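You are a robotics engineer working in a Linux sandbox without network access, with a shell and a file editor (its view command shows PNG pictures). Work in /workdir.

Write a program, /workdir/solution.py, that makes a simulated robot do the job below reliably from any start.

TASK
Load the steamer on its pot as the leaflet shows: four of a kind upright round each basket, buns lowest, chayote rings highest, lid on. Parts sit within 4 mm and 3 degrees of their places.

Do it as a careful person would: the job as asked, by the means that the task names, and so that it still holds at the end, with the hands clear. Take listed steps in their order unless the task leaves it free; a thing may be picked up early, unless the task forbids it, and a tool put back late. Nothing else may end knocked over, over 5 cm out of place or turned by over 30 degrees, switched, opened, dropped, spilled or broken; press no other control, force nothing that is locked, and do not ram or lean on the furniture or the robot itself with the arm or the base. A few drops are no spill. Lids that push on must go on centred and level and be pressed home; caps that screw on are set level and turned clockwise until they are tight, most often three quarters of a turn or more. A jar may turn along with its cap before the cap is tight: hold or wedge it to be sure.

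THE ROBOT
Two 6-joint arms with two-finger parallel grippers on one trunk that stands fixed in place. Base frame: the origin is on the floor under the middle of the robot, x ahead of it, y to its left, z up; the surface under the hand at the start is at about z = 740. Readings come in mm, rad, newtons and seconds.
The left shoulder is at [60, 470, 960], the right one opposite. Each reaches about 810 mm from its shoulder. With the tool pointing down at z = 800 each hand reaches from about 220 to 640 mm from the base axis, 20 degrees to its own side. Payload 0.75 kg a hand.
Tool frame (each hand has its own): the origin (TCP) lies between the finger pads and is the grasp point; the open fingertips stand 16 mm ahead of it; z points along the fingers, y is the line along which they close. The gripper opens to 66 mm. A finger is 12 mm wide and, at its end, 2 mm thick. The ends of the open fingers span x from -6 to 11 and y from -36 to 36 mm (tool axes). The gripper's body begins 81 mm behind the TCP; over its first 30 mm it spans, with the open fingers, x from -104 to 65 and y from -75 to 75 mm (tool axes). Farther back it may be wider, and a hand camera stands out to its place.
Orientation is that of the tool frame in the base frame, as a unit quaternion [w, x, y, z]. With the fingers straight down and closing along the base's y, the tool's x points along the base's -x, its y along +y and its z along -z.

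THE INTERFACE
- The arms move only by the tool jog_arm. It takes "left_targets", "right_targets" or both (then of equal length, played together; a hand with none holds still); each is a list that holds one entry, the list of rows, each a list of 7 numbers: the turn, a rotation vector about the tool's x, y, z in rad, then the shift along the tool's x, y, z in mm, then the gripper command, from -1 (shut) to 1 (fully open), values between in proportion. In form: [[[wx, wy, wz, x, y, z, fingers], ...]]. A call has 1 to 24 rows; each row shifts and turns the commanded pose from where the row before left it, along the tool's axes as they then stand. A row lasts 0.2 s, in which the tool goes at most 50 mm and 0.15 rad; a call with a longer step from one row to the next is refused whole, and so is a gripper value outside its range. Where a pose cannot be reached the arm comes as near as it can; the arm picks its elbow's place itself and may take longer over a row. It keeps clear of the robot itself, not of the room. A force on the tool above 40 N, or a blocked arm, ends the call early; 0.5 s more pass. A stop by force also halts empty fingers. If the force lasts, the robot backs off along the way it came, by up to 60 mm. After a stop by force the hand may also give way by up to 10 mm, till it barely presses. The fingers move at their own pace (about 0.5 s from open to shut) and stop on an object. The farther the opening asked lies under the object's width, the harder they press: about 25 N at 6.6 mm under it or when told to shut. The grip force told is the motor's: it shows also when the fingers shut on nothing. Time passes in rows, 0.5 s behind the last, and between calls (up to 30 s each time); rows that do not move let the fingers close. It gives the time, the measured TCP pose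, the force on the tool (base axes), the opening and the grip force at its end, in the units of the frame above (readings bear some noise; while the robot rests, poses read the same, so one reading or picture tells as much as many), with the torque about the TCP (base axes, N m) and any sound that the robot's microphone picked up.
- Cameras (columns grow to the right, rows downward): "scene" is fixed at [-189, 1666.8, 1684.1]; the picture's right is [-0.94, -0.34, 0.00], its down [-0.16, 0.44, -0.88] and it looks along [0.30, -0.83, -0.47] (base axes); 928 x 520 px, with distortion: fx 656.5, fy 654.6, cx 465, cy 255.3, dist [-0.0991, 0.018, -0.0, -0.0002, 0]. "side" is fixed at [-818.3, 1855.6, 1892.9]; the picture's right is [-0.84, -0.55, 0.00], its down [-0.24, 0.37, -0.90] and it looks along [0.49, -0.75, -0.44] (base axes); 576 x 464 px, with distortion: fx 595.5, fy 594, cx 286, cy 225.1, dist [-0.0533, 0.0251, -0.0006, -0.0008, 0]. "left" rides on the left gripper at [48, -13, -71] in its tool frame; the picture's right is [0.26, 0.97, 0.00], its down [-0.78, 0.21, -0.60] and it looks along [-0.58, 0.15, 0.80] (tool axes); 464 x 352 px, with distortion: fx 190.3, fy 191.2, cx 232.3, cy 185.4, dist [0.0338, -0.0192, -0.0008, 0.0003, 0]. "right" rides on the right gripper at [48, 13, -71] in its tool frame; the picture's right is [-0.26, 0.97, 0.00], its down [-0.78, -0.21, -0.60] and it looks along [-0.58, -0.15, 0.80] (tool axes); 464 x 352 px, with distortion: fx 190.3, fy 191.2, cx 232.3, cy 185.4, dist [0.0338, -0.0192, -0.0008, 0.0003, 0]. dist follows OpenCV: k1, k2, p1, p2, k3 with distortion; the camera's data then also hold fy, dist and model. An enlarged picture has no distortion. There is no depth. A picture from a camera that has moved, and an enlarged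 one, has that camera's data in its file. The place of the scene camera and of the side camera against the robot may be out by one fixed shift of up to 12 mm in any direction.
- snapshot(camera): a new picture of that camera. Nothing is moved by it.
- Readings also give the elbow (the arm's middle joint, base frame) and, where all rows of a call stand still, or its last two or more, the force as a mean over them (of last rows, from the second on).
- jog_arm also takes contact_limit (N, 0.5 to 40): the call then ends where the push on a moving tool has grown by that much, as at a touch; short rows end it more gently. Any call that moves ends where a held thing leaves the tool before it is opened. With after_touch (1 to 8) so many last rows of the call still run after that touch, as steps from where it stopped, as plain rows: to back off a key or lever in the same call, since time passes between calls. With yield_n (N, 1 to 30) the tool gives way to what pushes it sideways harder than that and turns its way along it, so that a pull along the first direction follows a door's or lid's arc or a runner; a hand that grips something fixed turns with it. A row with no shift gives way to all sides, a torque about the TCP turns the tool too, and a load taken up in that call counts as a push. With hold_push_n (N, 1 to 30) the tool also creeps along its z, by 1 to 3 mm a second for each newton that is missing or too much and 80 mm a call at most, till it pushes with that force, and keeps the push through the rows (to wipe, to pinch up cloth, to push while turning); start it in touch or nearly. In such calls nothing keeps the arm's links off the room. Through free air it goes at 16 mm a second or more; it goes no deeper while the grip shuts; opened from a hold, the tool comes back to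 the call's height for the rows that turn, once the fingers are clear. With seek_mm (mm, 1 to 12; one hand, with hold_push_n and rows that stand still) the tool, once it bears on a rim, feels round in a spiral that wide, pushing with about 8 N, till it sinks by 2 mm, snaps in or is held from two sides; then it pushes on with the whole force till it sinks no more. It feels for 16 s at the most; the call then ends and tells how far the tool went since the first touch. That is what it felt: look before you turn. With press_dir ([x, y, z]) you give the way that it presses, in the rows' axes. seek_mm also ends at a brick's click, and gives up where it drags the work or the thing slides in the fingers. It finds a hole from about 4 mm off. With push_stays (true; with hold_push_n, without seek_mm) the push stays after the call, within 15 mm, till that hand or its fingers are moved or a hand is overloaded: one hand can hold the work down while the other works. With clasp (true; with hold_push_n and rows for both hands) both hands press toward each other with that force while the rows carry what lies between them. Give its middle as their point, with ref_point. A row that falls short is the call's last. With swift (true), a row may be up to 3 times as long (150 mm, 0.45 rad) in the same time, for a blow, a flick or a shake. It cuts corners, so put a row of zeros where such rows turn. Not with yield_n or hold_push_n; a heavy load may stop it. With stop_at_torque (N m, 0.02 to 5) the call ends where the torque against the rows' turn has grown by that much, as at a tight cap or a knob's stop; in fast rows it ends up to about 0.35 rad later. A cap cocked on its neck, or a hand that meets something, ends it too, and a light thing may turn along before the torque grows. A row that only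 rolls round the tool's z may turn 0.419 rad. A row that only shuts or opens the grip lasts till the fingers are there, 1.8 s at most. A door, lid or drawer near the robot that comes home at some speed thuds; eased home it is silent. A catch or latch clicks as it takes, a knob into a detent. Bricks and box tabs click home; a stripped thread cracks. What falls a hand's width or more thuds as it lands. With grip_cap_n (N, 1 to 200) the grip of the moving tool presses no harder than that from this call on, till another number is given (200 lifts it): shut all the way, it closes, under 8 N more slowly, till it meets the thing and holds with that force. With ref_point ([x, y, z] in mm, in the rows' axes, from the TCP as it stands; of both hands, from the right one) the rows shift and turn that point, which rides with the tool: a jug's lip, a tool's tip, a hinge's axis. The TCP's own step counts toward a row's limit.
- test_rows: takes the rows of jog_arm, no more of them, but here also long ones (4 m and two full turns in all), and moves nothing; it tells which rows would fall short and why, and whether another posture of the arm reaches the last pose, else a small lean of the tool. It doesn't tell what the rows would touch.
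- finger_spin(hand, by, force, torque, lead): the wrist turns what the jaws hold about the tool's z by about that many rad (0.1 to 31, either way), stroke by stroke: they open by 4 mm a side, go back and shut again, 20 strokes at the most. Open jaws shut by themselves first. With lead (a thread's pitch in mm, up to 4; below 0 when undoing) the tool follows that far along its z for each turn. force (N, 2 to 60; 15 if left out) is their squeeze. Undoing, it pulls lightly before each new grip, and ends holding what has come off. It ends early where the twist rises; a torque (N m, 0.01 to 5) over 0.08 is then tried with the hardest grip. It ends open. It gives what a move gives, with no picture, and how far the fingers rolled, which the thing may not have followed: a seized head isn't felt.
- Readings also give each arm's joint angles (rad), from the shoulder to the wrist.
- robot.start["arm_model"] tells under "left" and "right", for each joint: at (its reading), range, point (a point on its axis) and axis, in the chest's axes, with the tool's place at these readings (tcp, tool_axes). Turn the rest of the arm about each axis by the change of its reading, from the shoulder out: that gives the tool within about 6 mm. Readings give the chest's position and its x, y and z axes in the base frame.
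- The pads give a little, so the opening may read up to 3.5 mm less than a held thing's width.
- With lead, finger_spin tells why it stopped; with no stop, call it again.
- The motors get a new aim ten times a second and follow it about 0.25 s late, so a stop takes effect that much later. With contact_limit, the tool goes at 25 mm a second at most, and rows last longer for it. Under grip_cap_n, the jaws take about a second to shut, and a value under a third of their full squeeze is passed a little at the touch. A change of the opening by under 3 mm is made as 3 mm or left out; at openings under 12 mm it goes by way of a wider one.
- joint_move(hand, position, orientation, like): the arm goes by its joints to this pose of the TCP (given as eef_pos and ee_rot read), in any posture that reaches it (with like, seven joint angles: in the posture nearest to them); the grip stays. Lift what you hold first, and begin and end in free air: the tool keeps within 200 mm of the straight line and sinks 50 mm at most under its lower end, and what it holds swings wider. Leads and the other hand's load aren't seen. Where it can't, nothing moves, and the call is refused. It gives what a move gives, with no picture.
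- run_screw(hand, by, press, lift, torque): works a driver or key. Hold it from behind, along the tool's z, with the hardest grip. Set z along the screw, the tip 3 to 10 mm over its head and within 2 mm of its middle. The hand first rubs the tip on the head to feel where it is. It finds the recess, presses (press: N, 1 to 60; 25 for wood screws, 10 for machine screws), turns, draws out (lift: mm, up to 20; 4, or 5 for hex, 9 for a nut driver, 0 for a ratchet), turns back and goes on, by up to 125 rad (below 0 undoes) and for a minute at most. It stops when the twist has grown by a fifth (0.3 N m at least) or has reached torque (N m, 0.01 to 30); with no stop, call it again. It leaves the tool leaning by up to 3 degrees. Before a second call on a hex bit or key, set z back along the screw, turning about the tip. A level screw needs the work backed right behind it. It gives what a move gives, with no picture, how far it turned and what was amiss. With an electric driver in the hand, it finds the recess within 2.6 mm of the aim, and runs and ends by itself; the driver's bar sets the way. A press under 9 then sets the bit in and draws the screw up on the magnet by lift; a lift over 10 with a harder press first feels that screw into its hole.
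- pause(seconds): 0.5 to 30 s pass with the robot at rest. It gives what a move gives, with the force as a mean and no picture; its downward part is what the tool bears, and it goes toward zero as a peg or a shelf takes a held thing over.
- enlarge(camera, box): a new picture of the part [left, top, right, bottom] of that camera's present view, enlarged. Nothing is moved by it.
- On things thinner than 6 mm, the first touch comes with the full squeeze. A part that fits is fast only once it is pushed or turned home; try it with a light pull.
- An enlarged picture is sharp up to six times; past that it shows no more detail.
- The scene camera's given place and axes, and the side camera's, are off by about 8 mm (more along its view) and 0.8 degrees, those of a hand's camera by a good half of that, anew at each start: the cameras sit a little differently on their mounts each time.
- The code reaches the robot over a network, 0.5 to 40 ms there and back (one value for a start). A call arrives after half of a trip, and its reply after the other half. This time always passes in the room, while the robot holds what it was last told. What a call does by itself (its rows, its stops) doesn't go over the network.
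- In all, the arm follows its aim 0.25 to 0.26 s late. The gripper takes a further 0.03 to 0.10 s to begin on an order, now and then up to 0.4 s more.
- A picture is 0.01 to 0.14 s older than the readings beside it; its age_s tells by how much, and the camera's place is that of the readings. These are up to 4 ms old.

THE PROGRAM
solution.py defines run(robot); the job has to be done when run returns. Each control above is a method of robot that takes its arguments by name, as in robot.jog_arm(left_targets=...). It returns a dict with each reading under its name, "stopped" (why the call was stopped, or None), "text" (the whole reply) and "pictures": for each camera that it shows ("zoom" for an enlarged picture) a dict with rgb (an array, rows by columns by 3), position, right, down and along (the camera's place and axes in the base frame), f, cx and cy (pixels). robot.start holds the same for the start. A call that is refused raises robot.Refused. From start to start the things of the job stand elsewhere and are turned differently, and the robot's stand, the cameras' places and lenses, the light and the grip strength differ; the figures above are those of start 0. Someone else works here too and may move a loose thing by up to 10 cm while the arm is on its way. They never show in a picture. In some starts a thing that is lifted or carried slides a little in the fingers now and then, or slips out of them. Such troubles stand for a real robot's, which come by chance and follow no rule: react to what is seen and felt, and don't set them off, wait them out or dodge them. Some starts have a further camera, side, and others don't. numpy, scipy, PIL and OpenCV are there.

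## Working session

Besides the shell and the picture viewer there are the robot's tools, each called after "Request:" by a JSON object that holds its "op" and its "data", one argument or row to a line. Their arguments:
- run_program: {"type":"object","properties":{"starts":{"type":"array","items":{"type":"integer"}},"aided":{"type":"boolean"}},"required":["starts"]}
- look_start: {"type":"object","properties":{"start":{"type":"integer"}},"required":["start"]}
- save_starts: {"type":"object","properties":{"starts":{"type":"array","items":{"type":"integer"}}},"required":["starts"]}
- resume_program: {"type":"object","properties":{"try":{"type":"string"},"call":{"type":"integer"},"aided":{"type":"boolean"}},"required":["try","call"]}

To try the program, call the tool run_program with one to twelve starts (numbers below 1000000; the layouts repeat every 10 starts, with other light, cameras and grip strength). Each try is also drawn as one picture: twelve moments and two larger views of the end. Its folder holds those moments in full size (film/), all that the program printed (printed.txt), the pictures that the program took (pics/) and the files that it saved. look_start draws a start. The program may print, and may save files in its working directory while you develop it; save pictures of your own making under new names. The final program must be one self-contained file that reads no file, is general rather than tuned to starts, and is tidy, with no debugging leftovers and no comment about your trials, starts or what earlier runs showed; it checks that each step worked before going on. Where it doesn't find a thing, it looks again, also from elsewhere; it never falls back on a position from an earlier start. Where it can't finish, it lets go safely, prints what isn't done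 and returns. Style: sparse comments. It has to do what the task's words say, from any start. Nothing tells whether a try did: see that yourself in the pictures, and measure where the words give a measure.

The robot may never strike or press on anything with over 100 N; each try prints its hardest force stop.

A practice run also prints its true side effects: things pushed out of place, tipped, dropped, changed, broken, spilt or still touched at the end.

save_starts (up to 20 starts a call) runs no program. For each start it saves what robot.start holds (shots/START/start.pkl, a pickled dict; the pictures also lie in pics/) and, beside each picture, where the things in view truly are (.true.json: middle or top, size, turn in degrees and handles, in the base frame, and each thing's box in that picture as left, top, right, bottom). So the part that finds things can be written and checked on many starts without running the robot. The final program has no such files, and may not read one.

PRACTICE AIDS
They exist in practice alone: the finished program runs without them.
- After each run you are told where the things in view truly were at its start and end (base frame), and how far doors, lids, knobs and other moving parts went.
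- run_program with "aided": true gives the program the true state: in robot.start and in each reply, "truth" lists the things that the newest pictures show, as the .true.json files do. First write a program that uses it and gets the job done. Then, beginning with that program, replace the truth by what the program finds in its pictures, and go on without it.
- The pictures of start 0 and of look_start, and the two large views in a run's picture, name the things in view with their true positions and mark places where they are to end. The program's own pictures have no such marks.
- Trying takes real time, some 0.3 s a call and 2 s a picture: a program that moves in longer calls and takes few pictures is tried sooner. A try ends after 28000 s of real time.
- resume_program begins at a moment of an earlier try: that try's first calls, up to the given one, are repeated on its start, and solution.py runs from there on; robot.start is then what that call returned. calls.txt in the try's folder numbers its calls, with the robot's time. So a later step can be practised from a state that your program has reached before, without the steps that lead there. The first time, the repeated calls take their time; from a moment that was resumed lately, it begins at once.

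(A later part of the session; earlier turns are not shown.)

View /workdir/v/a.png

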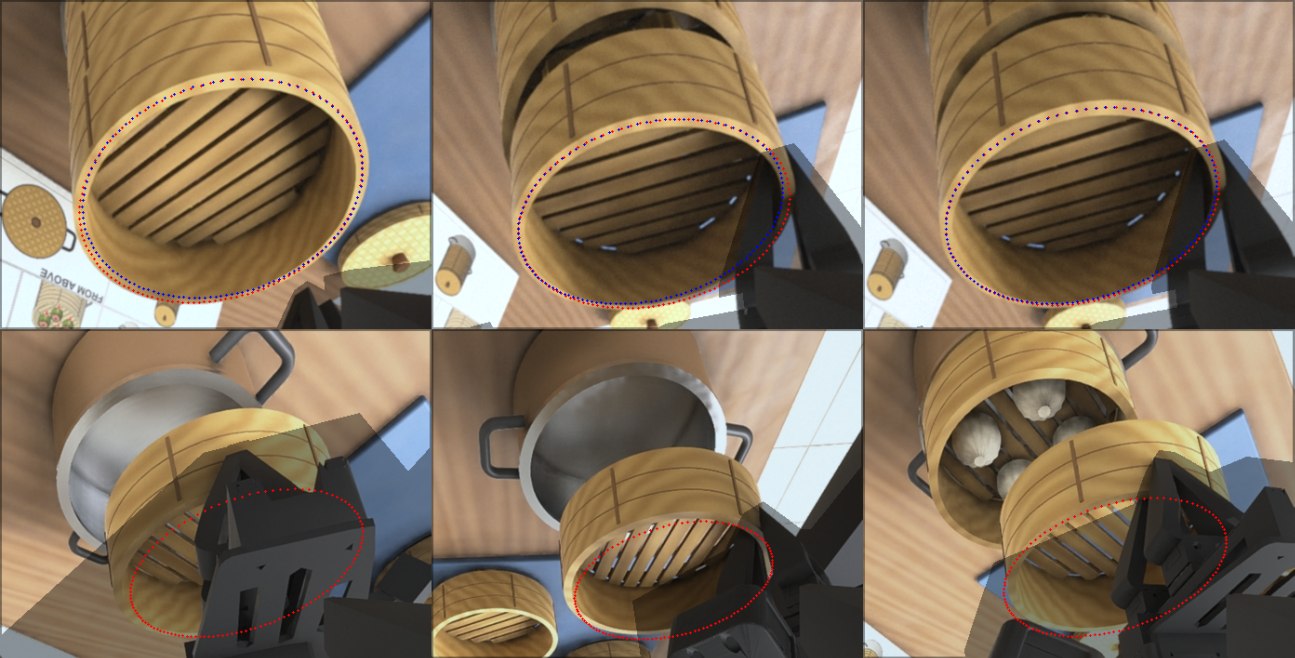

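```bash
cd /workdir; wc -l src/*.py; cat dev/build.sh; cat src/a_geo.py src/b_view.py src/c_a_ware.py
```

```text
   216 src/a_geo.py
   230 src/b_view.py
   170 src/c_a_ware.py
   226 src/c_b_food.py
    91 src/d_calib.py
   315 src/e_arm.py
   324 src/f_scene.py
   271 src/g_ware.py
   268 src/h_food.py
   123 src/i_job.py
  2234 total
#!/bin/bash
cd /workdir; cat src/?_*.py > solution.py; for f in "$@"; do cat dev/$f.py >> solution.py; done; python3 -m py_compile solution.py && wc -l solution.py
"""Load a dim sum steamer: three baskets on the pot, four pieces of food in each, lid on top.

Lengths are in mm and angles in rad. All things are found with the hand cameras.
"""
import itertools
from dataclasses import dataclass, field

import cv2
import numpy as np
from scipy.ndimage import gaussian_filter1d
from scipy.optimize import least_squares, minimize
from scipy.signal import fftconvolve
from scipy.spatial.transform import Rotation

TABLE, MAT = 740.0, 750.0
POT_RIM = 810.0
POT_BAND, BASKET_BAND = (77.0, 69.0), (74.7, 69.7)
BASKET_HEIGHT, BASKET_PITCH, BASKET_DEPTH = 56.0, 48.0, 44.0
LID_PITCH, KNOB_HEIGHT = 22.0, 18.0
SLAT_PITCH, WEAVE_PITCH = 15.0, 9.87
SLOT_RADIUS = 37.0
DIP = np.radians(2.5)

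SHOULDER = {'left': np.array([60.0, 470.0, 960.0]), 'right': np.array([60.0, -470.0, 960.0])}
UPPER_ARM, FOREARM, HAND = np.array([59.55, 0.0, 300.0]), 300.0, 199.75
ELBOW_STRAIGHT = np.arctan2(UPPER_ARM[0], UPPER_ARM[2])
JOINT_LOW = np.array([-1.9, -1.2, ELBOW_STRAIGHT + 0.28, -1.6, 0.25, -2.85])
JOINT_HIGH = np.array([1.9, 1.13, 2.7, 1.6, 2.08, 2.85])
FINGERTIP, PAD = np.array([3.5, 0.0, 16.0]), np.array([3.5, 0.0, 11.0])
FINGER_OUTLINE = np.array([[11.8, 7.7, 0.5], [8.4, 0.7, 16.8], [-1.5, 0.3, 15.7], [-6.4, 1.5, 0.5]])
LINE_OF_SIGHT = np.array([-0.26, 0.0, 0.966])
UP = np.array([0.0, 0.0, 1.0])


class Trouble(Exception):
    """A step could not be done."""


class Halt(Trouble):
    """The robot ended a move early."""


# ---------------------------------------------------------------- geometry

def norm(v):
    return np.linalg.norm(v, axis=-1)


def unit(v):
    return v / norm(v)[..., None]


def wrap(angle, period=2 * np.pi):
    return (angle + period / 2) % period - period / 2


def heading(angle):
    return np.stack([np.cos(angle), np.sin(angle), np.zeros_like(angle)], -1)


def bearing(v):
    return np.arctan2(v[..., 1], v[..., 0])


def at_height(p, z):
    return np.array([p[0], p[1], z])


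def apply(R, v):
    return (R @ np.asarray(v)[..., None])[..., 0]


def turn(vector):
    return Rotation.from_rotvec(vector).as_matrix()


def turn_vector(R):
    return Rotation.from_matrix(R).as_rotvec()


def about(k, angle):
    c, s = np.cos(angle), np.sin(angle)
    R = np.zeros(np.shape(angle) + (3, 3))
    i, j = (k + 1) % 3, (k + 2) % 3
    R[..., k, k], R[..., i, i], R[..., j, j], R[..., j, i], R[..., i, j] = 1, c, c, s, -s
    return R


def tool_axes(yaw, lean=0.0):
    """Fingers down, then leant so that they point toward the heading yaw."""
    return about(2, yaw) @ about(1, np.pi - lean)


def tilt_of(axis):
    return np.arccos(np.clip(axis[2], -1, 1))


def grid(*axes):
    return [a.ravel() for a in np.meshgrid(*axes, indexing='ij')]


def degrees(start, stop, step):
    return np.radians(np.arange(start, stop + step / 2, step))


def chain(q):
    """TCP, tool axes, elbow and wrist, measured from the shoulder."""
    upper = about(2, q[..., 0]) @ about(1, q[..., 1])
    fore = upper @ about(1, q[..., 2])
    R = fore @ about(2, q[..., 3]) @ about(1, q[..., 4]) @ about(2, q[..., 5])
    elbow = upper @ UPPER_ARM
    wrist = elbow + FOREARM * fore[..., 2]
    return wrist + HAND * R[..., 2], R, elbow, wrist


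def solve_chain(p, R):
    """Joint angles for a TCP measured from the shoulder; out of reach, the elbow comes out straight."""
    w = p - HAND * R[..., 2]
    upper = norm(UPPER_ARM)
    bend = np.arccos(np.clip((norm(w) ** 2 - upper ** 2 - FOREARM ** 2) / (2 * upper * FOREARM), -1, 1))
    pan, elbow = bearing(w), bend + ELBOW_STRAIGHT
    lift = (np.arctan2(norm(w[..., :2]), w[..., 2]) - ELBOW_STRAIGHT
            - np.arctan2(FOREARM * np.sin(bend), upper + FOREARM * np.cos(bend)))
    M = np.swapaxes(about(2, pan) @ about(1, lift + elbow), -1, -2) @ R
    return np.stack([pan, lift, elbow, np.arctan2(M[..., 1, 2], M[..., 0, 2]),
                     np.arccos(np.clip(M[..., 2, 2], -1, 1)), np.arctan2(M[..., 2, 1], -M[..., 2, 0])], -1)


def gravity_torques(q):
    _, R, elbow, wrist = chain(q)
    pitch = heading(q[..., 0] + np.pi / 2)
    fore = (wrist - elbow) / FOREARM
    hand = wrist + R @ np.array([-8.0, 0.0, 90.0])
    levers = [(0.8 * elbow / 2 + 0.7 * (elbow + wrist) / 2 + 0.8 * hand, pitch),
              (0.7 * (wrist - elbow) / 2 + 0.8 * (hand - elbow), pitch),
              (0.8 * (hand - wrist), fore),
              (0.8 * (hand - wrist), unit(np.cross(fore, R[..., 2]) + 1e-9))]
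    torques = np.zeros(q.shape)
    for j, (lever, axis) in enumerate(levers, 1):
        torques[..., j] = (np.cross(lever, -UP) * axis).sum(-1) * 0.00981
    return torques


def joint_margin(q):
    return np.minimum(q - JOINT_LOW, JOINT_HIGH - q).min(-1)


def gripper_points(width):
    """Points on the fingers and on the gripper's body, in tool axes."""
    s = np.arange(0.0, 67.0, 3.0)
    inner, outer = width / 2 + 0 * s, width / 2 + 2 + np.minimum(0.47 * s, 29)
    front, back = 9.3 + 0.316 * s, -0.3 - 0.42 * s
    fingers = [np.c_[x, side * y, 16 - s] for side in (-1, 1)
               for x, y in ((front, inner), (front, outer), (back, inner), (back, outer), ((front + back) / 2, outer))]
    boxes = [((-22, 22), np.linspace(-76, 76, 7), (-62, -81, -105)),
             ((40, 66), (-24, 0, 24), (-60, -85)),
             ((-110, -85, -60), (-34, 0, 34), (-81, -110, -140)),
             ((-35, 35), (-35, 35), (-120, -160, -200, -230))]
    return np.concatenate(fingers), np.concatenate([np.stack(grid(*box), -1) for box in boxes]).astype(float)


def read_pose(reply, side):
    w, x, y, z = reply[side + '_ee_rot']
    return np.array(reply[side + '_eef_pos'], float), Rotation.from_quat([x, y, z, w]).as_matrix()


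def picture_axes(picture):
    return Rotation.from_matrix(np.stack([picture['right'], picture['down'], picture['along']], 1)).as_matrix()


class ArmModel:
    """Where the hand and its camera truly are, given the joint readings."""

    # base shift, base tilt, joint offsets, give of joints 1 to 4 per N m, camera shift, camera turn
    SPREAD = np.r_[8, 8, 20, 0.006, 0.006, [0.015] * 3, [0.05] * 3, 0.0015, 0.0015, 0.004, 0.004, [4] * 3, [0.006] * 3]

    def __init__(self, side, start):
        p, R = read_pose(start, side)
        picture = start['pictures'][side]
        self.shoulder = SHOULDER[side]
        self.mount_at, self.mount_axes = R.T @ (picture['position'] - p), R.T @ picture_axes(picture)
        self.lens = np.array([picture['f'], picture['cx'], picture['cy']])
        self.white = np.ones(3, np.float32)
        self.set(np.zeros(len(self.SPREAD)))

    def set(self, errors):
        self.errors = errors
        e = errors * self.SPREAD
        self.base, self.base_axes = self.shoulder + e[:3], turn([e[3], e[4], 0])
        self.offsets, self.give = e[5:11], np.r_[0, e[11:15], 0]
        self.camera_at, self.camera_axes = self.mount_at + e[15:18], turn(e[18:21]) @ self.mount_axes

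    def swing(self, pivot, angle):
        """Turns the whole arm about a vertical line."""
        change = np.zeros(len(self.SPREAD))
        change[:3], change[5] = (about(2, angle) - np.eye(3)) @ (self.base - pivot), angle
        self.set(self.errors + change / self.SPREAD)

    def pose(self, q, torques=None):
        p, R = chain(q + self.offsets + self.give * (gravity_torques(q) if torques is None else torques))[:2]
        return self.base + p @ self.base_axes.T, self.base_axes @ R

    def camera(self, q, torques=None):
        p, R = self.pose(q, torques)
        return p + R @ self.camera_at, R @ self.camera_axes

    def joints(self, p, R):
        q = solve_chain((p - self.base) @ self.base_axes, self.base_axes.T @ R)
        straight = q[..., 2] <= ELBOW_STRAIGHT
        q = q - self.offsets - self.give * gravity_torques(q - self.offsets)
        q[..., 2] = np.where(straight, 0.0, q[..., 2])
        return q

    def joints_of_picture(self, picture):
        R = picture_axes(picture) @ self.mount_axes.T
        return solve_chain(np.asarray(picture['position']) - R @ self.mount_at - self.shoulder, R)


# ---------------------------------------------------------------- pictures

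def sample(image, pixels):
    shape = pixels.shape[:-1]
    u = np.nan_to_num(pixels).clip(-9e3, 9e3).astype(np.float32).reshape(shape[0], -1, 2)
    values = cv2.remap(image, u[..., 0], u[..., 1], cv2.INTER_LINEAR, borderMode=cv2.BORDER_CONSTANT)
    return values.reshape(shape + image.shape[2:])


def blur(image, sigma):
    return cv2.GaussianBlur(image.astype(np.float32), (0, 0), sigma)


def blur_within(image, mask, sigma):
    return blur(image * mask, sigma) / (blur(mask, sigma) + 1e-6)


def disc(inner, outer, step):
    radius = np.hypot(*np.mgrid[-outer:outer + step / 2:step, -outer:outer + step / 2:step])
    kernel = (radius >= inner) & (radius <= outer)
    return kernel.astype(np.float32) / kernel.sum()


def square(half, step):
    return np.stack(np.meshgrid(*[np.arange(-half, half + step / 2, step)] * 2, indexing='ij'), -1)


def circle(centre, radius, count=120, axis=UP):
    across = unit(np.cross([0.0, 1.0, 0.0], axis))
    angle = np.linspace(0, 2 * np.pi, count, endpoint=False)[:, None]
    return centre + radius * (np.cos(angle) * across + np.sin(angle) * np.cross(axis, across))


class View:
    """An undistorted picture of a hand camera, placed by the arm's model."""

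    def __init__(self, model, picture, width):
        self.model, self.width = model, width
        self.q = model.joints_of_picture(picture)
        self.focal = np.array([picture['f'], picture.get('fy', picture['f'])])
        self.middle = np.array([picture['cx'], picture['cy']])
        self.zoom = picture['f'] / model.lens[0]
        K = np.array([[self.focal[0], 0, self.middle[0]], [0, self.focal[1], self.middle[1]], [0, 0, 1]])
        self.size = picture['rgb'].shape[1::-1]
        maps = cv2.initUndistortRectifyMap(K, np.array(picture.get('dist', np.zeros(5))), None, K, self.size, cv2.CV_32FC1)
        self.rgb = cv2.remap(picture['rgb'], *maps, cv2.INTER_CUBIC, borderMode=cv2.BORDER_REPLICATE) * model.white
        self.inside = (maps[0] > 1) & (maps[0] < self.size[0] - 2) & (maps[1] > 1) & (maps[1] < self.size[1] - 2)
        red, green, blue = cv2.split(np.log(blur(self.rgb, 0.7) + 4))
        self.redness, self.yellowness, self.light = red - green, green - blue, np.log(self.rgb.max(2) + 10)
        self.place()

    def place(self, margin=2.0):
        self.at, self.axes = self.model.camera(self.q)
        self.tcp, self.tool = self.model.pose(self.q)
        self.free = self.inside.astype(np.float32)
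        s = np.array([-margin, 20, 40, 55, 72])
        for side in (-1, 1):
            points = [np.c_[x, side * y, 16 - s] for x in (9.3 + 0.316 * s + margin, -0.3 - 0.42 * s - margin)
                      for y in (self.width / 2 - margin + 0 * s, self.width / 2 + 2 + margin + np.minimum(0.47 * s, 29))]
            self.hide(self.tcp + np.concatenate(points) @ self.tool.T)

    def hide(self, points):
        """Takes the hull of some points out of the usable part of the picture."""
        cv2.fillConvexPoly(self.free, cv2.convexHull(self.project(points).clip(-3e3, 3e3).round().astype(np.int32)), 0)

    def project(self, points):
        local = (points - self.at) @ self.axes
        return local[..., :2] / np.maximum(local[..., 2:], 1.0) * self.focal + self.middle

    def local_rays(self, pixels):
        flat = (np.asarray(pixels) - self.middle) / self.focal
        return np.concatenate([flat, np.ones_like(flat[..., :1])], -1)

    def rays(self, pixels):
        return self.local_rays(pixels) @ self.axes.T

    def on_plane(self, pixels, z):
        rays = self.rays(pixels)
        return self.at + rays * ((z - self.at[2]) / np.minimum(rays[..., 2], -1e-3))[..., None]

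    def sees(self, points):
        return sample(self.free, self.project(points)) > 0.99

    def steepness(self, point):
        return unit(self.at - point)[..., 2]

    def plan_view(self, centre, half, step):
        """The level square round a point: its points, their pixels and where they are in sight."""
        points = centre + square(half, step) @ np.eye(2, 3)
        pixels = self.project(points)
        return points, pixels, (sample(self.free, pixels) > 0.99) & (self.steepness(points) > 0.42)

    def bamboo(self):
        return (self.redness > 0) & (self.redness < 0.4) & (self.yellowness > 0.13 + 0.8 * self.redness)

    def wood(self):
        return (self.redness > 0.07) & (self.yellowness > 0.06) & ~self.bamboo()

    def balance_white(self):
        """Takes the camera's colour cast from the fingers, which are grey."""
        self.place(-1.5)
        colours = self.rgb[self.inside & (self.free == 0) & (self.light > 3.5) & (self.light < 4.8)] + 4
        self.model.white = np.median(colours[:, 1:2] / colours, 0).astype(np.float32)


# ---------------------------------------------------------------- rims

@dataclass
class Sighting:
    """Rays from a camera to a circle, or to a point if the radius is zero."""
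    view: View
    centre: np.ndarray
    axis: np.ndarray
    radius: float
    rays: np.ndarray
    weights: np.ndarray
    share: float


def rim_edges(view, centre, axis, band, reach):
    """Rays to the middle of a rim's top face, sought within reach pixels of where it should be."""
    points = [circle(centre, radius, axis=axis) for radius in band]
    outer, inner = (view.project(p) for p in points)
    along = np.roll(outer, -1, 0) - np.roll(outer, 1, 0)
    normals = unit(along[:, ::-1] * [1, -1] + 1e-9)
    normals *= np.sign(((outer - inner) * normals).sum(1))[:, None] * view.zoom
    seen = view.sees(points[0]) & view.sees(points[1])
    if seen.sum() < 12:
        return None
    outer, inner, normals, points = outer[seen], inner[seen], normals[seen], [p[seen] for p in points]
    steps = np.arange(-reach - 2, reach + 2.01, 0.25)
    slopes = [4 * gaussian_filter1d(sample(view.rgb, edge[:, None] + steps[:, None] * normals[:, None]), 2.5, axis=1, order=1)
              for edge in (outer, inner)]
    strengths = [norm(slope) / 1.7 for slope in slopes]
    # A lit inner wall can be as bright as the rim; the outer edge then counts alone where it is an outline.
    alone = 0.15 * (band == BASKET_BAND) * (((points[0] - centre) * (view.at - points[0])).sum(1) < 0)
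    if band == BASKET_BAND:
        strengths[1] = np.maximum(slopes[1][..., :2].mean(2), 0)
    both = strengths[0] * np.maximum(strengths[1], alone[:, None] * strengths[0]) * (np.abs(steps) <= reach)
    near = np.abs(np.arange(len(steps)) - both.argmax(1)[:, None]) <= 6
    rows, shifts, heights = np.arange(len(outer)), [], []
    for strength in strengths:
        k = np.where(near, strength, -1).argmax(1).clip(1, len(steps) - 2)
        a, b, c = strength[rows, k - 1], strength[rows, k], strength[rows, k + 1]
        shifts.append(steps[k] + 0.125 * np.clip((a - c) / (a - 2 * b + c - 1e-9), -4, 4))
        heights.append(b)
    bleed = np.average(shifts[0] - shifts[1], weights=np.min(heights, 0).clip(0.01, 6) ** 2) / 2
    shift = np.where(heights[1] < np.minimum(alone * heights[0], 3), shifts[0] - bleed, np.mean(shifts, 0))
    heights[1] = np.maximum(heights[1], alone * heights[0])
    middle = view.project((points[0] + points[1]) / 2) + shift[:, None] * normals
    per_mm = ((outer - inner) * normals).sum(1) / (band[0] - band[1]) / view.zoom ** 2
    contrast = np.sqrt(heights[0] * heights[1])
    good = (contrast > 2.5) & (np.min(heights, 0) > 0.8)
    return view.local_rays(middle[good]), (np.minimum(per_mm, 2.0) * np.minimum(contrast / 8, 1))[good], seen.sum()


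def rim_misses(at, rays, centre, axis, radius):
    reach = (centre - at) @ axis / (rays @ axis)
    return norm(at + rays * reach[:, None] - centre) - radius


def tilted(x):
    return np.array([x[0], x[1], np.sqrt(1 - min(x[0] ** 2 + x[1] ** 2, 0.9))])


def fit_rim(views, centre, band, loose=(10, 10, 10, 0.05, 0.05), reaches=(7, 4, 2, 1.5), axis=UP):
    """Middle and axis of a rim near a guess, with what each view shows of it."""
    guess = np.r_[centre, axis[:2]]
    x = guess.copy()
    for reach in reaches:
        found = [(view, rim_edges(view, x[:3], tilted(x[3:]), band, reach)) for view in views]
        found = [(view, *edges) for view, edges in found if edges and len(edges[0]) > 10]
        if not found:
            return None

        def misses(x):
            return [rim_misses(view.at, rays @ view.axes.T, x[:3], tilted(x[3:]), np.mean(band)) * weights
                    for view, rays, weights, _ in found]

        x = least_squares(lambda x: np.concatenate(misses(x) + [0.5 * (x - guess) / loose]), x, loss='cauchy',
                          f_scale=max(reach / 4, 0.5), x_scale=[1, 1, 1, 0.02, 0.02], max_nfev=15).x
    sightings = []
    for (view, rays, weights, tried), miss in zip(found, misses(x)):
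        good = np.abs(miss) < 0.6
        sightings.append(Sighting(view, x[:3], tilted(x[3:]), np.mean(band), rays[good], weights[good], good.sum() / tried))
    return x[:3], tilted(x[3:]), sightings


def peaks(score, floor, apart):
    score = score.copy()
    for _ in range(10):
        i, j = np.unravel_index(score.argmax(), score.shape)
        if score[i, j] < floor:
            return
        yield i, j
        score[max(i - apart, 0):i + apart, max(j - apart, 0):j + apart] = -np.inf


def find_rims(view, band, centre, half, unsure):
    """Rims of one kind in a level square; unsure is the camera's possible error of aim."""
    step = 2.0
    points, pixels, seen = view.plan_view(centre, half, step)
    radius = np.hypot(*np.mgrid[-50:51, -50:51]) * step

    def mean_under(image, kernel, least):
        cover = fftconvolve(seen.astype(np.float32), kernel / kernel.sum(), 'same')
        return fftconvolve(image * seen, kernel / kernel.sum(), 'same') / np.maximum(cover, least)

    sizes = np.arange(-1, 1.01, 0.25) * unsure * 100 if unsure > 0.01 else [0.0]
    if band == BASKET_BAND:
        green = np.log(sample(view.rgb[..., 1], pixels) + 20)
        ridge = np.clip(blur(green, 0.8) - blur(green, 3), -0.04, 0.08) / 0.08 * sample(blur(view.bamboo(), 1), pixels)
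        scores = [mean_under(ridge, 1.0 * (np.abs(radius - 72 - size) < 2.2), 0.7) for size in sizes]
    else:
        grey = sample(np.clip((0.28 - np.abs(view.redness + view.yellowness)) / 0.12, 0, 1), pixels)
        scores = [mean_under(grey, 1.0 * (np.abs(radius - 70 - size) < 6), 0.7)
                  - 1.5 * mean_under(grey, 1.0 * (np.abs(radius - 86 - size) < 6), 0.3) for size in sizes]
    found = []
    for i, j in peaks(np.max(scores, 0), 0.2, 25):
        scale = 1 + sizes[np.argmax([score[i, j] for score in scores])] / 74
        loose = np.array([10, 10, 5, 0.03, 0.03]) + unsure * np.array([100, 100, 200, 1, 1])
        fit = fit_rim([view], view.at + (points[i, j] - view.at) / scale, band, loose, (6, 4, 3, 2, 1.5))
        if fit and fit[2][0].share > 0.65 and len(fit[2][0].rays) > 45:
            sighting = fit[2][0]
            sighting.centre = view.on_plane(view.project(fit[0]), centre[2])
            if all(norm(sighting.centre - other.centre) > 100 for other in found):
                found.append(sighting)
    return found


# ---------------------------------------------------------------- pot, baskets and lid

@dataclass(eq=False)
class Thing:
    """Pot, basket and lid are placed by the middle of their top, food by the middle of its body."""
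    kind: str
    at: np.ndarray
    axes: np.ndarray

    @property
    def yaw(self):
        return bearing(self.axes[:, 0])

    @property
    def tilt(self):
        return tilt_of(self.axes[:, 2])

    def hull(self):
        """Points round the thing."""
        axis = self.axes[:, 2]
        if self.kind in FOODS:
            return np.concatenate([circle(self.at + z * axis, r, 8, axis) for r, z in FOODS[self.kind].profile[[0, 2, -2, -1]]])
        depth = {'pot': POT_RIM - TABLE, 'basket': BASKET_HEIGHT, 'lid': LID_PITCH + 8}[self.kind]
        return np.concatenate([circle(self.at - z * axis, 77, 16, axis) for z in (0, depth)])


def tipped(axis):
    """The shortest turn that takes the vertical to an axis."""
    return turn(unit(np.cross(UP, axis) + [1e-9, 0, 0]) * tilt_of(axis))


def slats(view, at, axis):
    """Axes whose x lies across the slats of a basket, and the slats' contrast."""
    step, size, axes = 1.5, 1024, tipped(axis)
    flat = square(60, step)
    points = at - BASKET_DEPTH * axis + flat @ axes[:, :2].T
    ways = points - view.at
    mouth = view.at + ways * ((at - view.at) @ axis / (ways @ axis))[..., None]
    seen = view.sees(points) & (norm(flat) < 60) & (norm(mouth - at) < 66)
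    if seen.sum() < 500:
        return axes, 0.0
    shade = np.log(sample(view.rgb[..., 1], view.project(points)) + 10)
    shade = (shade - blur_within(shade, seen, 5)) * blur(seen, 1.5) * seen
    waves = np.stack(np.meshgrid(*[np.fft.fftfreq(size, step)] * 2, indexing='ij'), -1)
    power = np.abs(np.fft.fft2(shade, (size, size))) ** 2 * (np.abs(norm(waves) * SLAT_PITCH - 1) < 0.15)
    peak = waves.reshape(-1, 2)[power.argmax()]
    weights = (power - 0.6 * power.max()).clip(0) * (norm(waves - peak) < 0.2 / SLAT_PITCH)
    return axes @ about(2, bearing(np.tensordot(weights, waves))), np.sqrt(power.max()) / seen.sum()


def handle_yaw(views, at):
    """Heading of the line through the pot's two handles, and how well they stand out."""
    bars = [(x, side * 22, 0, 1) for x in (84, 88, 92, 96) for side in (-1, 1)] + [(102.5, y, 1, 0) for y in (-12, -4, 4, 12)]
    bars = np.array(bars + [(-x, y, dx, dy) for x, y, dx, dy in bars])
    flat = bars[:, :2] + np.array([0, -7.5, 7.5])[:, None, None] * bars[:, 2:]
    angles = degrees(0, 179.75, 0.25)
    points = at - 17 * UP + np.einsum('aij,knj->akni', about(2, angles)[:, :, :2], flat)
    scores, counts = np.zeros(len(angles)), np.zeros(len(angles))
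    for view in views:
        ways = unit(view.at - points)
        seen = view.sees(points) & (norm(points + ways * (17 / ways[..., 2:]) - at) > 78)
        shade = sample(view.light, view.project(points))
        scores += (np.clip(shade[:, 1:].min(1) - shade[:, 0], -0.1, 1.0) * seen.all(1)).sum(1)
        counts += seen.all(1).sum(1)
    scores /= np.maximum(counts, counts.max() / 2 + 1)
    offsets = wrap(angles - angles[scores.argmax()], np.pi)
    weights = (scores - 0.7 * scores.max()).clip(0) * (np.abs(offsets) < 0.1) + 1e-12
    return angles[scores.argmax()] + np.average(offsets, weights=weights), scores.max()


def weave(view, at, axes):
    """The lid's pose up to whole squares of its weave, and the weave's contrast."""
    flat, middle = square(64, 1.5), at - 2 * axes[:, 2]
    points = middle + flat @ axes[:, :2].T
    seen = view.sees(points) & (norm(flat) < 64) & (norm(flat) > 12)
    if seen.sum() < 800:
        return at, axes, 0.0
    shade = np.log(sample(view.rgb[..., 2], view.project(points)) + 10)
    shade = (blur_within(shade, seen, 1.2) - blur_within(shade, seen, 2.5)).clip(-0.1, 0.1)[seen]
    rays = points[seen] - view.at
    radii = norm(flat[seen] - flat[seen].mean(0))

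    def frame(x):
        return view.at + (middle - view.at) * (1 + x[3]), axes @ turn([x[0], x[1], 0]) @ about(2, x[2])

    def waves(x, reach):
        origin, turned = frame(x)
        spots = (view.at - origin + rays * ((origin - view.at) @ turned[:, 2] / (rays @ turned[:, 2]))[:, None]) @ turned[:, :2]
        weights = np.exp(-(radii / reach) ** 2)
        return (weights * shade) @ np.exp(1j * np.pi * spots @ [[1, 1], [1, -1]] / WEAVE_PITCH) / weights.sum()

    def fading(x, reach):
        return -np.sqrt(np.abs(waves(x, reach)).prod())

    x = min(itertools.product([0], [0], degrees(-45, 42, 3), (-0.05, 0, 0.05)), key=lambda x: fading(x, 30))
    for reach in (30, 90):
        options = {'initial_simplex': x + 0.02 * np.eye(5, 4), 'xatol': 5e-4, 'fatol': 1e-4}
        x = minimize(fading, x, args=(reach,), method='Nelder-Mead', options=options).x
    origin, turned = frame(x)
    shift = np.angle(waves(x, 90) * [-1, 1]) @ [[1, 1], [1, -1]] * WEAVE_PITCH / (2 * np.pi)
    return origin + turned @ np.r_[shift, 2], turned, -fading(x, 90) / shade.std()


def lid_in(view, near):
    at, axes = near.at, near.axes
    for _ in range(2):
        at, axes, contrast = weave(view, at, axes)
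        cells = square(2, 1).reshape(-1, 2)
        middles = at + WEAVE_PITCH * cells @ axes[:, :2].T
        rings = [middles[:, None] + circle(np.zeros(3), radius, 60, axes[:, 2]) for radius in (73, 77)]
        seen = view.sees(rings[0]) & view.sees(rings[1])
        steps = norm(sample(view.rgb, view.project(rings[0])) - sample(view.rgb, view.project(rings[1])))
        edges = (np.minimum(steps, 70) * seen).sum(1) / (seen.sum(1) + 5)
        at, axes = middles[edges.argmax()], axes @ about(2, cells[edges.argmax()].sum() % 2 * np.pi / 2)
    if contrast > 0.25 and edges.max() > 15:
        return Thing('lid', at, axes @ about(2, np.pi * (axes[:, 0] @ near.axes[:, 0] < 0)))


def rim_shift(view, near, band):
    """The shift along its plane that best puts a rim on the picture's edges."""
    shifts = square(15, 1.5).reshape(-1, 2) @ near.axes[:, :2].T
    rings = [shifts[:, None] + circle(near.at, radius, 60, near.axes[:, 2]) for radius in (band[0] + 2, np.mean(band), band[1] - 2)]
    outside, top, inside = (sample(view.rgb, view.project(ring)) for ring in rings)
    seen = view.sees(rings[0]) & view.sees(rings[2])
    edges = np.sqrt(np.minimum(norm(top - outside), 70) * np.minimum(norm(top - inside) + 10, 70))
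    return shifts[((edges * seen).sum(1) / (seen.sum(1) + 5) - 0.03 * norm(shifts) ** 2).argmax()]


def rim_in(view, guesses, loose, least):
    kind, best = guesses[0].kind, None
    band = POT_BAND if kind == 'pot' else BASKET_BAND
    for near, shifted in itertools.product(guesses, (False, True)):
        fit = fit_rim([view], near.at + (rim_shift(view, near, band) if shifted else 0), band, loose, (4, 3, 2, 1.5), near.axes[:, 2])
        if fit and len(fit[2][0].rays) > least and norm(fit[0] - near.at) < 28 and fit[2][0].share > (best.share if best else 0.68):
            best = fit[2][0]
            if best.share > 0.9:
                break
    if best:
        axes = tipped(best.axis) @ tipped(guesses[0].axes[:, 2]).T @ guesses[0].axes
        if kind == 'basket':
            across, contrast = slats(view, best.centre, best.axis)
            if contrast > 0.03:
                axes = across @ about(2, np.pi * (across[:, 0] @ axes[:, 0] < 0))
        return Thing(kind, best.centre, axes)


def ware_in(view, guesses, loose=(10, 10, 10, 0.05, 0.05), least=35):
    """The pot, a basket or the lid, measured near one of the poses that it is thought to have."""
    if guesses[0].kind == 'lid':
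        return next(filter(None, (lid_in(view, near) for near in guesses)), None)
    return rim_in(view, guesses, loose, least)


def baskets_in(view, centre, half):
    found = []
    for sighting in find_rims(view, BASKET_BAND, centre, half, 0):
        axes, contrast = slats(view, sighting.centre, sighting.axis)
        if contrast > 0.035 and view.steepness(sighting.centre) > 0.55:
            found.append((Thing('basket', sighting.centre, axes), sighting))
    return found


def lids_in(view, centre, half):
    points, pixels, seen = view.plan_view(centre, half, 3.0)
    bamboo = sample(view.bamboo().astype(np.float32), pixels) * seen
    cover = [cv2.filter2D(bamboo, -1, disc(*radii, 3), borderType=cv2.BORDER_CONSTANT) for radii in ((0, 72), (81, 93))]
    guesses = [points[i, j] for i, j in peaks(cover[0] - 0.7 * cover[1], 0.45, 35) if view.steepness(points[i, j]) > 0.6]
    return [lid for lid in (lid_in(view, Thing('lid', at, np.eye(3))) for at in guesses) if lid]
```

```bash
cd /workdir; cat src/e_arm.py
```

```text
# ---------------------------------------------------------------- room and paths

@dataclass
class Post:
    """An upright cylinder with its top at top[2]; hollow down to floor if it has a bore."""
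    top: np.ndarray
    radius: float
    bore: float = 0.0
    floor: float = 0.0


def corner_gap(beside, above):
    return np.where((beside > 0) & (above > 0), np.hypot(beside, above), np.maximum(beside, above))


def clearance(points, posts, ground=TABLE):
    """Least distance to the posts and the ground, over the last axis of points but one."""
    x, y, z = points[..., 0], points[..., 1], points[..., 2]
    least = (z - ground).min(-1)
    for post in posts:
        r = np.hypot(x - post.top[0], y - post.top[1])
        gap = corner_gap(np.maximum(r - post.radius, post.bore - r) if post.bore else r - post.radius, z - post.top[2])
        if post.bore:
            gap = np.minimum(gap, np.where(r < post.radius, z - post.floor, np.inf))
        least = np.minimum(least, gap.min(-1))
    return least


def carried(p, R, points):
    return p[..., None, :] + points @ np.swapaxes(R, -1, -2)


def raised(q, height, back):
    """A posture with the wrist at this height over the shoulder, drawn back, and the hand turned as before."""
    _, R, _, wrist = chain(q)
    height = min(height, 340)
    reach = min(max(norm(wrist[:2]) - back, 250), np.sqrt(585 ** 2 - height ** 2))
    new = solve_chain(reach * heading(q[0]) + height * UP + HAND * R[:, 2], R)
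    new[5] = q[5] + wrap(new[5] - q[5])
    return new.clip(JOINT_LOW, JOINT_HIGH)


def polyline(corners, count):
    corners = np.array(corners)
    steps = np.linspace(0, len(corners) - 1, count * (len(corners) - 1) + 1)
    return np.stack([np.interp(steps, np.arange(len(corners)), column) for column in corners.T], -1)


# ---------------------------------------------------------------- arms

@dataclass
class Grip:
    """The hand's pose in the axes of the thing it holds; several poses along a first axis."""
    p: np.ndarray
    R: np.ndarray

    def __getitem__(self, which):
        return Grip(self.p[which], self.R[which])

    @property
    def point(self):
        """The thing's place in tool axes."""
        return -self.p @ self.R

    def hand(self, at, axes):
        return at + apply(axes, self.p), axes @ self.R


class Arm:
    """Moves one hand to true poses, making up for sag and friction in its joints."""

    def __init__(self, robot, side):
        self.robot, self.side = robot, side
        self.model = ArmModel(side, robot.start)
        self.shoulder = SHOULDER[side]
        self.fingers = 1.0
        self.held = self.grip = self.origin = None
        self.load = np.zeros((0, 3))
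        self.note(robot.start)
        self.aim, self.rows = None, 0
        self.view_of(robot.start['pictures'][side]).balance_white()

    def note(self, reply):
        signs = np.array([-1, 1, 1, -1, 1, -1]) if self.side == 'left' else 1
        q = np.array(reply[self.side + '_joint angles'])[[0, 1, 3, 4, 5, 6]] * signs
        p = chain(q)[0]
        slopes = (chain(q + 1e-4 * np.eye(6))[0] - p).T / 1e-4
        miss = reply[self.side + '_eef_pos'] - self.shoulder - p
        self.q = q + slopes.T @ np.linalg.solve(slopes @ slopes.T + 200 ** 2 * np.eye(3), miss)
        self.width = reply[self.side + '_gripper_width']
        self.reply = reply

    def pose(self):
        return self.model.pose(self.q)

    def hold(self, thing):
        """Notes where a thing sits in the hand."""
        p, R = self.pose()
        self.held, self.grip = thing, Grip((p - thing.at) @ thing.axes, thing.axes.T @ R)
        self.load = (thing.hull() - p) @ R

    def let_go(self):
        self.held, self.load = None, np.zeros((0, 3))

    def holding(self):
        """The held thing, brought up to date with the hand's pose."""
        p, R = self.pose()
        self.held.at, self.held.axes = p + R @ self.grip.point, R @ self.grip.R.T
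        return self.held

    def deck_gap(self, q):
        """Distance of the hand from the robot's deck, which the arms' feet make wider and higher."""
        p, R = chain(q)[:2]
        points = carried(p + self.shoulder, R, np.concatenate([part[::3] for part in gripper_points(56)]))
        foot = np.abs(points[..., 1]) > 370
        return corner_gap(points[..., 0] - 172 - 25 * foot, points[..., 2] - 833 - 35 * foot).min(-1)

    def reaches(self, p, R, margin=0.0):
        q = self.model.joints(p, R)
        return (joint_margin(q) > margin) & (p[..., 0].min() > 400 or self.deck_gap(q) > 14)

    def lags(self, q):
        """How far the aim has to lead the joints to move them down and to move them up."""
        t = gravity_torques(q)
        sag = (np.array([0, 1, 0, 0, 0, 0]) + np.array([0, 2.8, 3.2, 11, 8, 0]) * t) / 1000
        band = (np.array([5, 3.2, 7.5, 2, 2, 5]) + np.array([0, 1.3, 0, 0, 0, 0]) * np.abs(t)) / 1000
        return -sag - band, -sag + band

    def reset_aim(self):
        """Gives the arm a known aim where it stands; jogs only ever add to the last one."""
        self.aim = self.q + np.mean(self.lags(self.q), 0)
        self.aim, self.rows = self.aim.clip(JOINT_LOW - 0.1, JOINT_HIGH + 0.085), 0
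        p, R = chain(self.aim)[:2]
        x, y, z, w = Rotation.from_matrix(R).as_quat().tolist()
        self.note(self.robot.joint_move(hand=self.side, position=(p + self.shoulder).tolist(), orientation=[w, x, y, z],
                                        like=list(self.reply[self.side + '_joint angles'])))

    def jog(self, aims, **options):
        rows, last = [], self.aim
        for aim in np.clip(aims, JOINT_LOW - 0.15, JOINT_HIGH + 0.088):
            parts = 1
            while True:
                p, R = chain(np.linspace(last, aim, parts + 1))[:2]
                back = np.swapaxes(R[:-1], 1, 2)
                turns, shifts = turn_vector(back @ R[1:]), apply(back, np.diff(p, axis=0))
                if norm(turns).max() < 0.147 and norm(shifts).max() < 49:
                    break
                parts += 1
            rows += np.c_[turns, shifts, np.full(parts, self.fingers)].tolist()
            last = aim
        self.aim, self.rows = None, self.rows + len(rows)
        for i in range(0, len(rows), 24):
            self.note(self.robot.jog_arm(**{self.side + '_targets': [rows[i:i + 24]]}, **options))
            if self.reply['stopped'] or 'out of reach' in self.reply['text']:
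                raise Halt(f'the {self.side} arm was {self.reply["stopped"] or "out of reach"}')
        self.aim = last

    def follow(self, path):
        """Takes the joints through path, a row for each of its points."""
        if self.aim is None:
            self.reset_aim()
        low, high = self.lags(np.vstack([self.q, path]))
        play = np.clip((self.aim - self.q - low[0]) / (high[0] - low[0]), 0, 1)
        aims = []
        for i, step in enumerate(np.diff(np.vstack([self.q, path]), axis=0), 1):
            play = np.clip(play + step / 0.005, 0, 1)
            aims.append(path[i - 1] + low[i] + play * (high[i] - low[i]))
        self.jog(aims + aims[-1:])

    def glide(self, q, speed):
        """Follows close-set postures with a gentle start and stop; speed is a share of the fastest."""
        p, R = chain(q)[:2]
        turns = norm(turn_vector(np.swapaxes(R[:-1], 1, 2) @ R[1:]))
        costs = np.max([norm(np.diff(p, axis=0)) / 42, turns / 0.125, np.abs(np.diff(q, axis=0)).max(1) / 0.16], 0)
        clock = np.r_[0, np.cumsum(costs / speed + 1e-9)]
        pieces = int(np.ceil(clock[-1] / 19))
        count = int(np.ceil(clock[-1] / pieces)) + 2
        steps = np.minimum(np.minimum(np.arange(1, count + 1), np.arange(count, 0, -1)) / 3, 1)
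        for piece in range(pieces):
            times = (piece + np.cumsum(steps) / steps.sum()) * clock[-1] / pieces
            self.follow(np.stack([np.interp(times, clock, joint) for joint in q.T], -1))

    def line(self, p, R, speed=0.3):
        p0, R0 = self.pose()
        share = np.linspace(0, 1, 21)[1:, None]
        q = np.vstack([self.q, self.model.joints(p0 + share * (p - p0), R0 @ turn(share * turn_vector(R0.T @ R)))])
        if joint_margin(q[1:]).min() < -0.16 or np.abs(np.diff(q, axis=0)).max() > 0.6:
            raise Trouble(f'the {self.side} arm cannot follow its path')
        self.glide(q, speed)

    def settle(self, goal, point, across=1.2, below=1.5, above=1.5, tries=8, axes=None):
        """Nudges elbow and wrist, which stick least, until a point of the hand is at the goal.

        With axes, the hand is also turned to their yaw.
        """
        last, stuck = np.full(3, np.inf), 0
        for attempt in range(tries + 1):
            p, R = self.model.pose(self.q + np.vstack([np.zeros(6), 1e-4 * np.eye(6)]))
            spins = np.zeros(7) if axes is None else 70 * turn_vector(R @ axes.T)[:, 2]
            misses = np.c_[goal - p - R @ point, -spins]
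            miss, slack = misses[0, :3], 1 + 0.06 * attempt
            last, stuck = miss, (stuck + 1) * (miss[2] < -above and abs(miss[2] - last[2]) < 0.25)
            level = -above * slack < miss[2] < below * slack
            touching = miss[2] < -above and self.reply[self.side + '_ft_force'][2] > 6
            if level and max(norm(miss[:2]), abs(spins[0])) < across * slack or attempt == tries or stuck > 2 or touching:
                return miss
            rows, joints = ([0, 1], [3, 4]) if -0.7 * above < miss[2] < 0.7 * below else ([0, 1, 2], [2, 3, 4])
            if axes is not None:
                rows, joints = rows + [3], joints + [5]
            slopes, step = (misses[0] - misses[1:]).T / 1e-4, np.zeros(6)
            step[joints] = np.linalg.lstsq(slopes[np.ix_(rows, joints)], 0.7 * misses[0, rows], rcond=0.05)[0]
            low, high = self.lags(self.q)
            lead = self.aim - self.q
            step += 0.5 * np.where(step > 0, np.maximum(high - lead, 0), np.minimum(low - lead, 0)) * (np.abs(step) > 1e-3)
            if attempt == 0:
                step[:2] = (np.clip(lead, 0.75 * low + 0.25 * high, 0.25 * low + 0.75 * high) - lead)[:2]
            self.jog([self.aim + step / 2, self.aim + step])

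    def rise(self, height, speed=0.45):
        """Goes straight up, or as far as the arm reaches."""
        p, R = self.pose()
        heights = np.linspace(0, height, 11)
        heights = heights[np.cumprod(self.reaches(p + heights[:, None] * UP, R, -0.09)) > 0]
        if len(heights) > 1:
            self.line(p + heights[-1] * UP, R, speed)

    def lower(self, p, R, point, across=1.2, below=1.5, above=1.5):
        """Comes down to a pose, easing a point of the hand the last bit; gives that point's miss."""
        self.line(p + 6 * UP, R)
        return self.settle(p + R @ point, point, across, below, above)

    def forearm(self, q):
        """Points along the forearm's underside."""
        _, _, elbow, wrist = chain(q)
        return self.shoulder - 35 * UP + np.stack([wrist + share * (elbow - wrist) for share in (0.2, 0.4, 0.6)], -2)

    def body(self, p, R, width=None):
        """Points on the hand, its load and the forearm."""
        fingers, housing = gripper_points(self.width if width is None else width)
        hand = carried(p, R, np.concatenate([fingers[::2], housing, self.load]))
        return np.concatenate([hand, self.forearm(self.model.joints(p, R))], -2)

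    def gap_to(self, points, p, R):
        """Least distance of this hand, in a pose, from some points."""
        return norm(self.body(p, R)[..., ::5, None, :] - points[::5]).min((-1, -2))

    def travel(self, p, R, posts, speed=1.0):
        """Goes to a pose, over or round the posts."""
        if self.rows > 150:
            self.reset_aim()
        ends = np.array([self.q, self.model.joints(p, R)])
        if joint_margin(ends[1]) < -0.12:
            raise Trouble(f'the {self.side} arm cannot reach {p.round()}')
        heights = chain(ends)[3][:, 2]
        routes = [ends] + [[ends[0], *(raised(end, heights.max() + rise, back) for end in ends), ends[1]]
                           for rise, back in sorted(itertools.product((0, 40, 80, 130, 190, 260), (0, 70, 160)), key=sum)]
        routes += [[ends[0], raised(ends[0], heights[0], back), *(raised(end, heights.max() + rise, back) for end in ends),
                    raised(ends[1], heights[1], back), ends[1]] for rise in (0, 80, 190) for back in (70, 160)]
        best = (-np.inf, None)
        for route in routes:
            path = polyline(route, 20)
            poses = self.model.pose(path)
            gaps = np.minimum(clearance(self.body(*poses), posts), self.deck_gap(path))
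            gone = np.r_[0, np.cumsum(norm(np.diff(poses[0], axis=0)))]
            wanted = np.minimum(25, np.minimum(gaps[0] + 0.1 * gone, gaps[-1] + 0.1 * (gone[-1] - gone)) - 2)
            best = max(best, ((gaps - wanted).min(), path), key=lambda found: found[0])
            if best[0] >= 0:
                break
        if best[0] < -8:
            raise Trouble(f'the {self.side} arm finds no free way')
        self.glide(best[1], speed)

    def preset_fingers(self, width):
        """Sets the opening that the fingers take up during the next move."""
        self.fingers = float(np.clip(width / 33 - 1, -1, 1))

    def set_fingers(self, width, force=None):
        if self.aim is None:
            self.reset_aim()
        self.preset_fingers(width)
        self.jog([self.aim], **({'grip_cap_n': force} if force else {}))

    def view_of(self, picture):
        return View(self.model, picture, self.width)

    def look(self):
        return self.view_of(self.robot.snapshot(camera=self.side)['pictures'][self.side])

    def look_closely(self, points):
        """An enlarged picture of the part of the view that holds the points."""
        at, axes = self.model.camera(self.q)
        local = (points - at) @ axes
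        pixels = local[:, :2] / np.maximum(local[:, 2:], 1.0) * self.model.lens[0] + self.model.lens[1:]
        size = np.array(self.robot.start['pictures'][self.side]['rgb'].shape[1::-1])
        low, high = pixels.min(0).clip(0, size), pixels.max(0).clip(0, size)
        half = size / 2 * np.clip(((high - low) / size).max(), 0.22, 1)
        middle = np.clip((low + high) / 2, half, size - half)
        reply = self.robot.enlarge(camera=self.side, box=[int(edge) for edge in np.r_[middle - half, middle + half]])
        return self.view_of(reply['pictures']['zoom'])

    def viewpoints(self, target, distances, leans, posts):
        """Free poses that show the target above the fingers, with the camera's place in each."""
        spin, lean, distance = grid(degrees(-180, 165, 15), leans, distances)
        R = tool_axes(bearing(target - self.shoulder) + spin, lean)
        eye = target - distance[:, None] * (R @ LINE_OF_SIGHT)
        p = eye - R @ self.model.camera_at
        good = self.reaches(p, R, 0.05) & (p[:, 0] > 215) & (self.model.joints(p, R)[:, 4] < 1.85)
        p, R, eye = p[good], R[good], eye[good]
        free = clearance(self.body(p, R), posts) > 30
        return p[free], R[free], eye[free]

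    def effort(self, p, R):
        return norm((self.model.joints(p, R) - self.q) * [2, 2, 1.5, 1, 1, 0.6])
```

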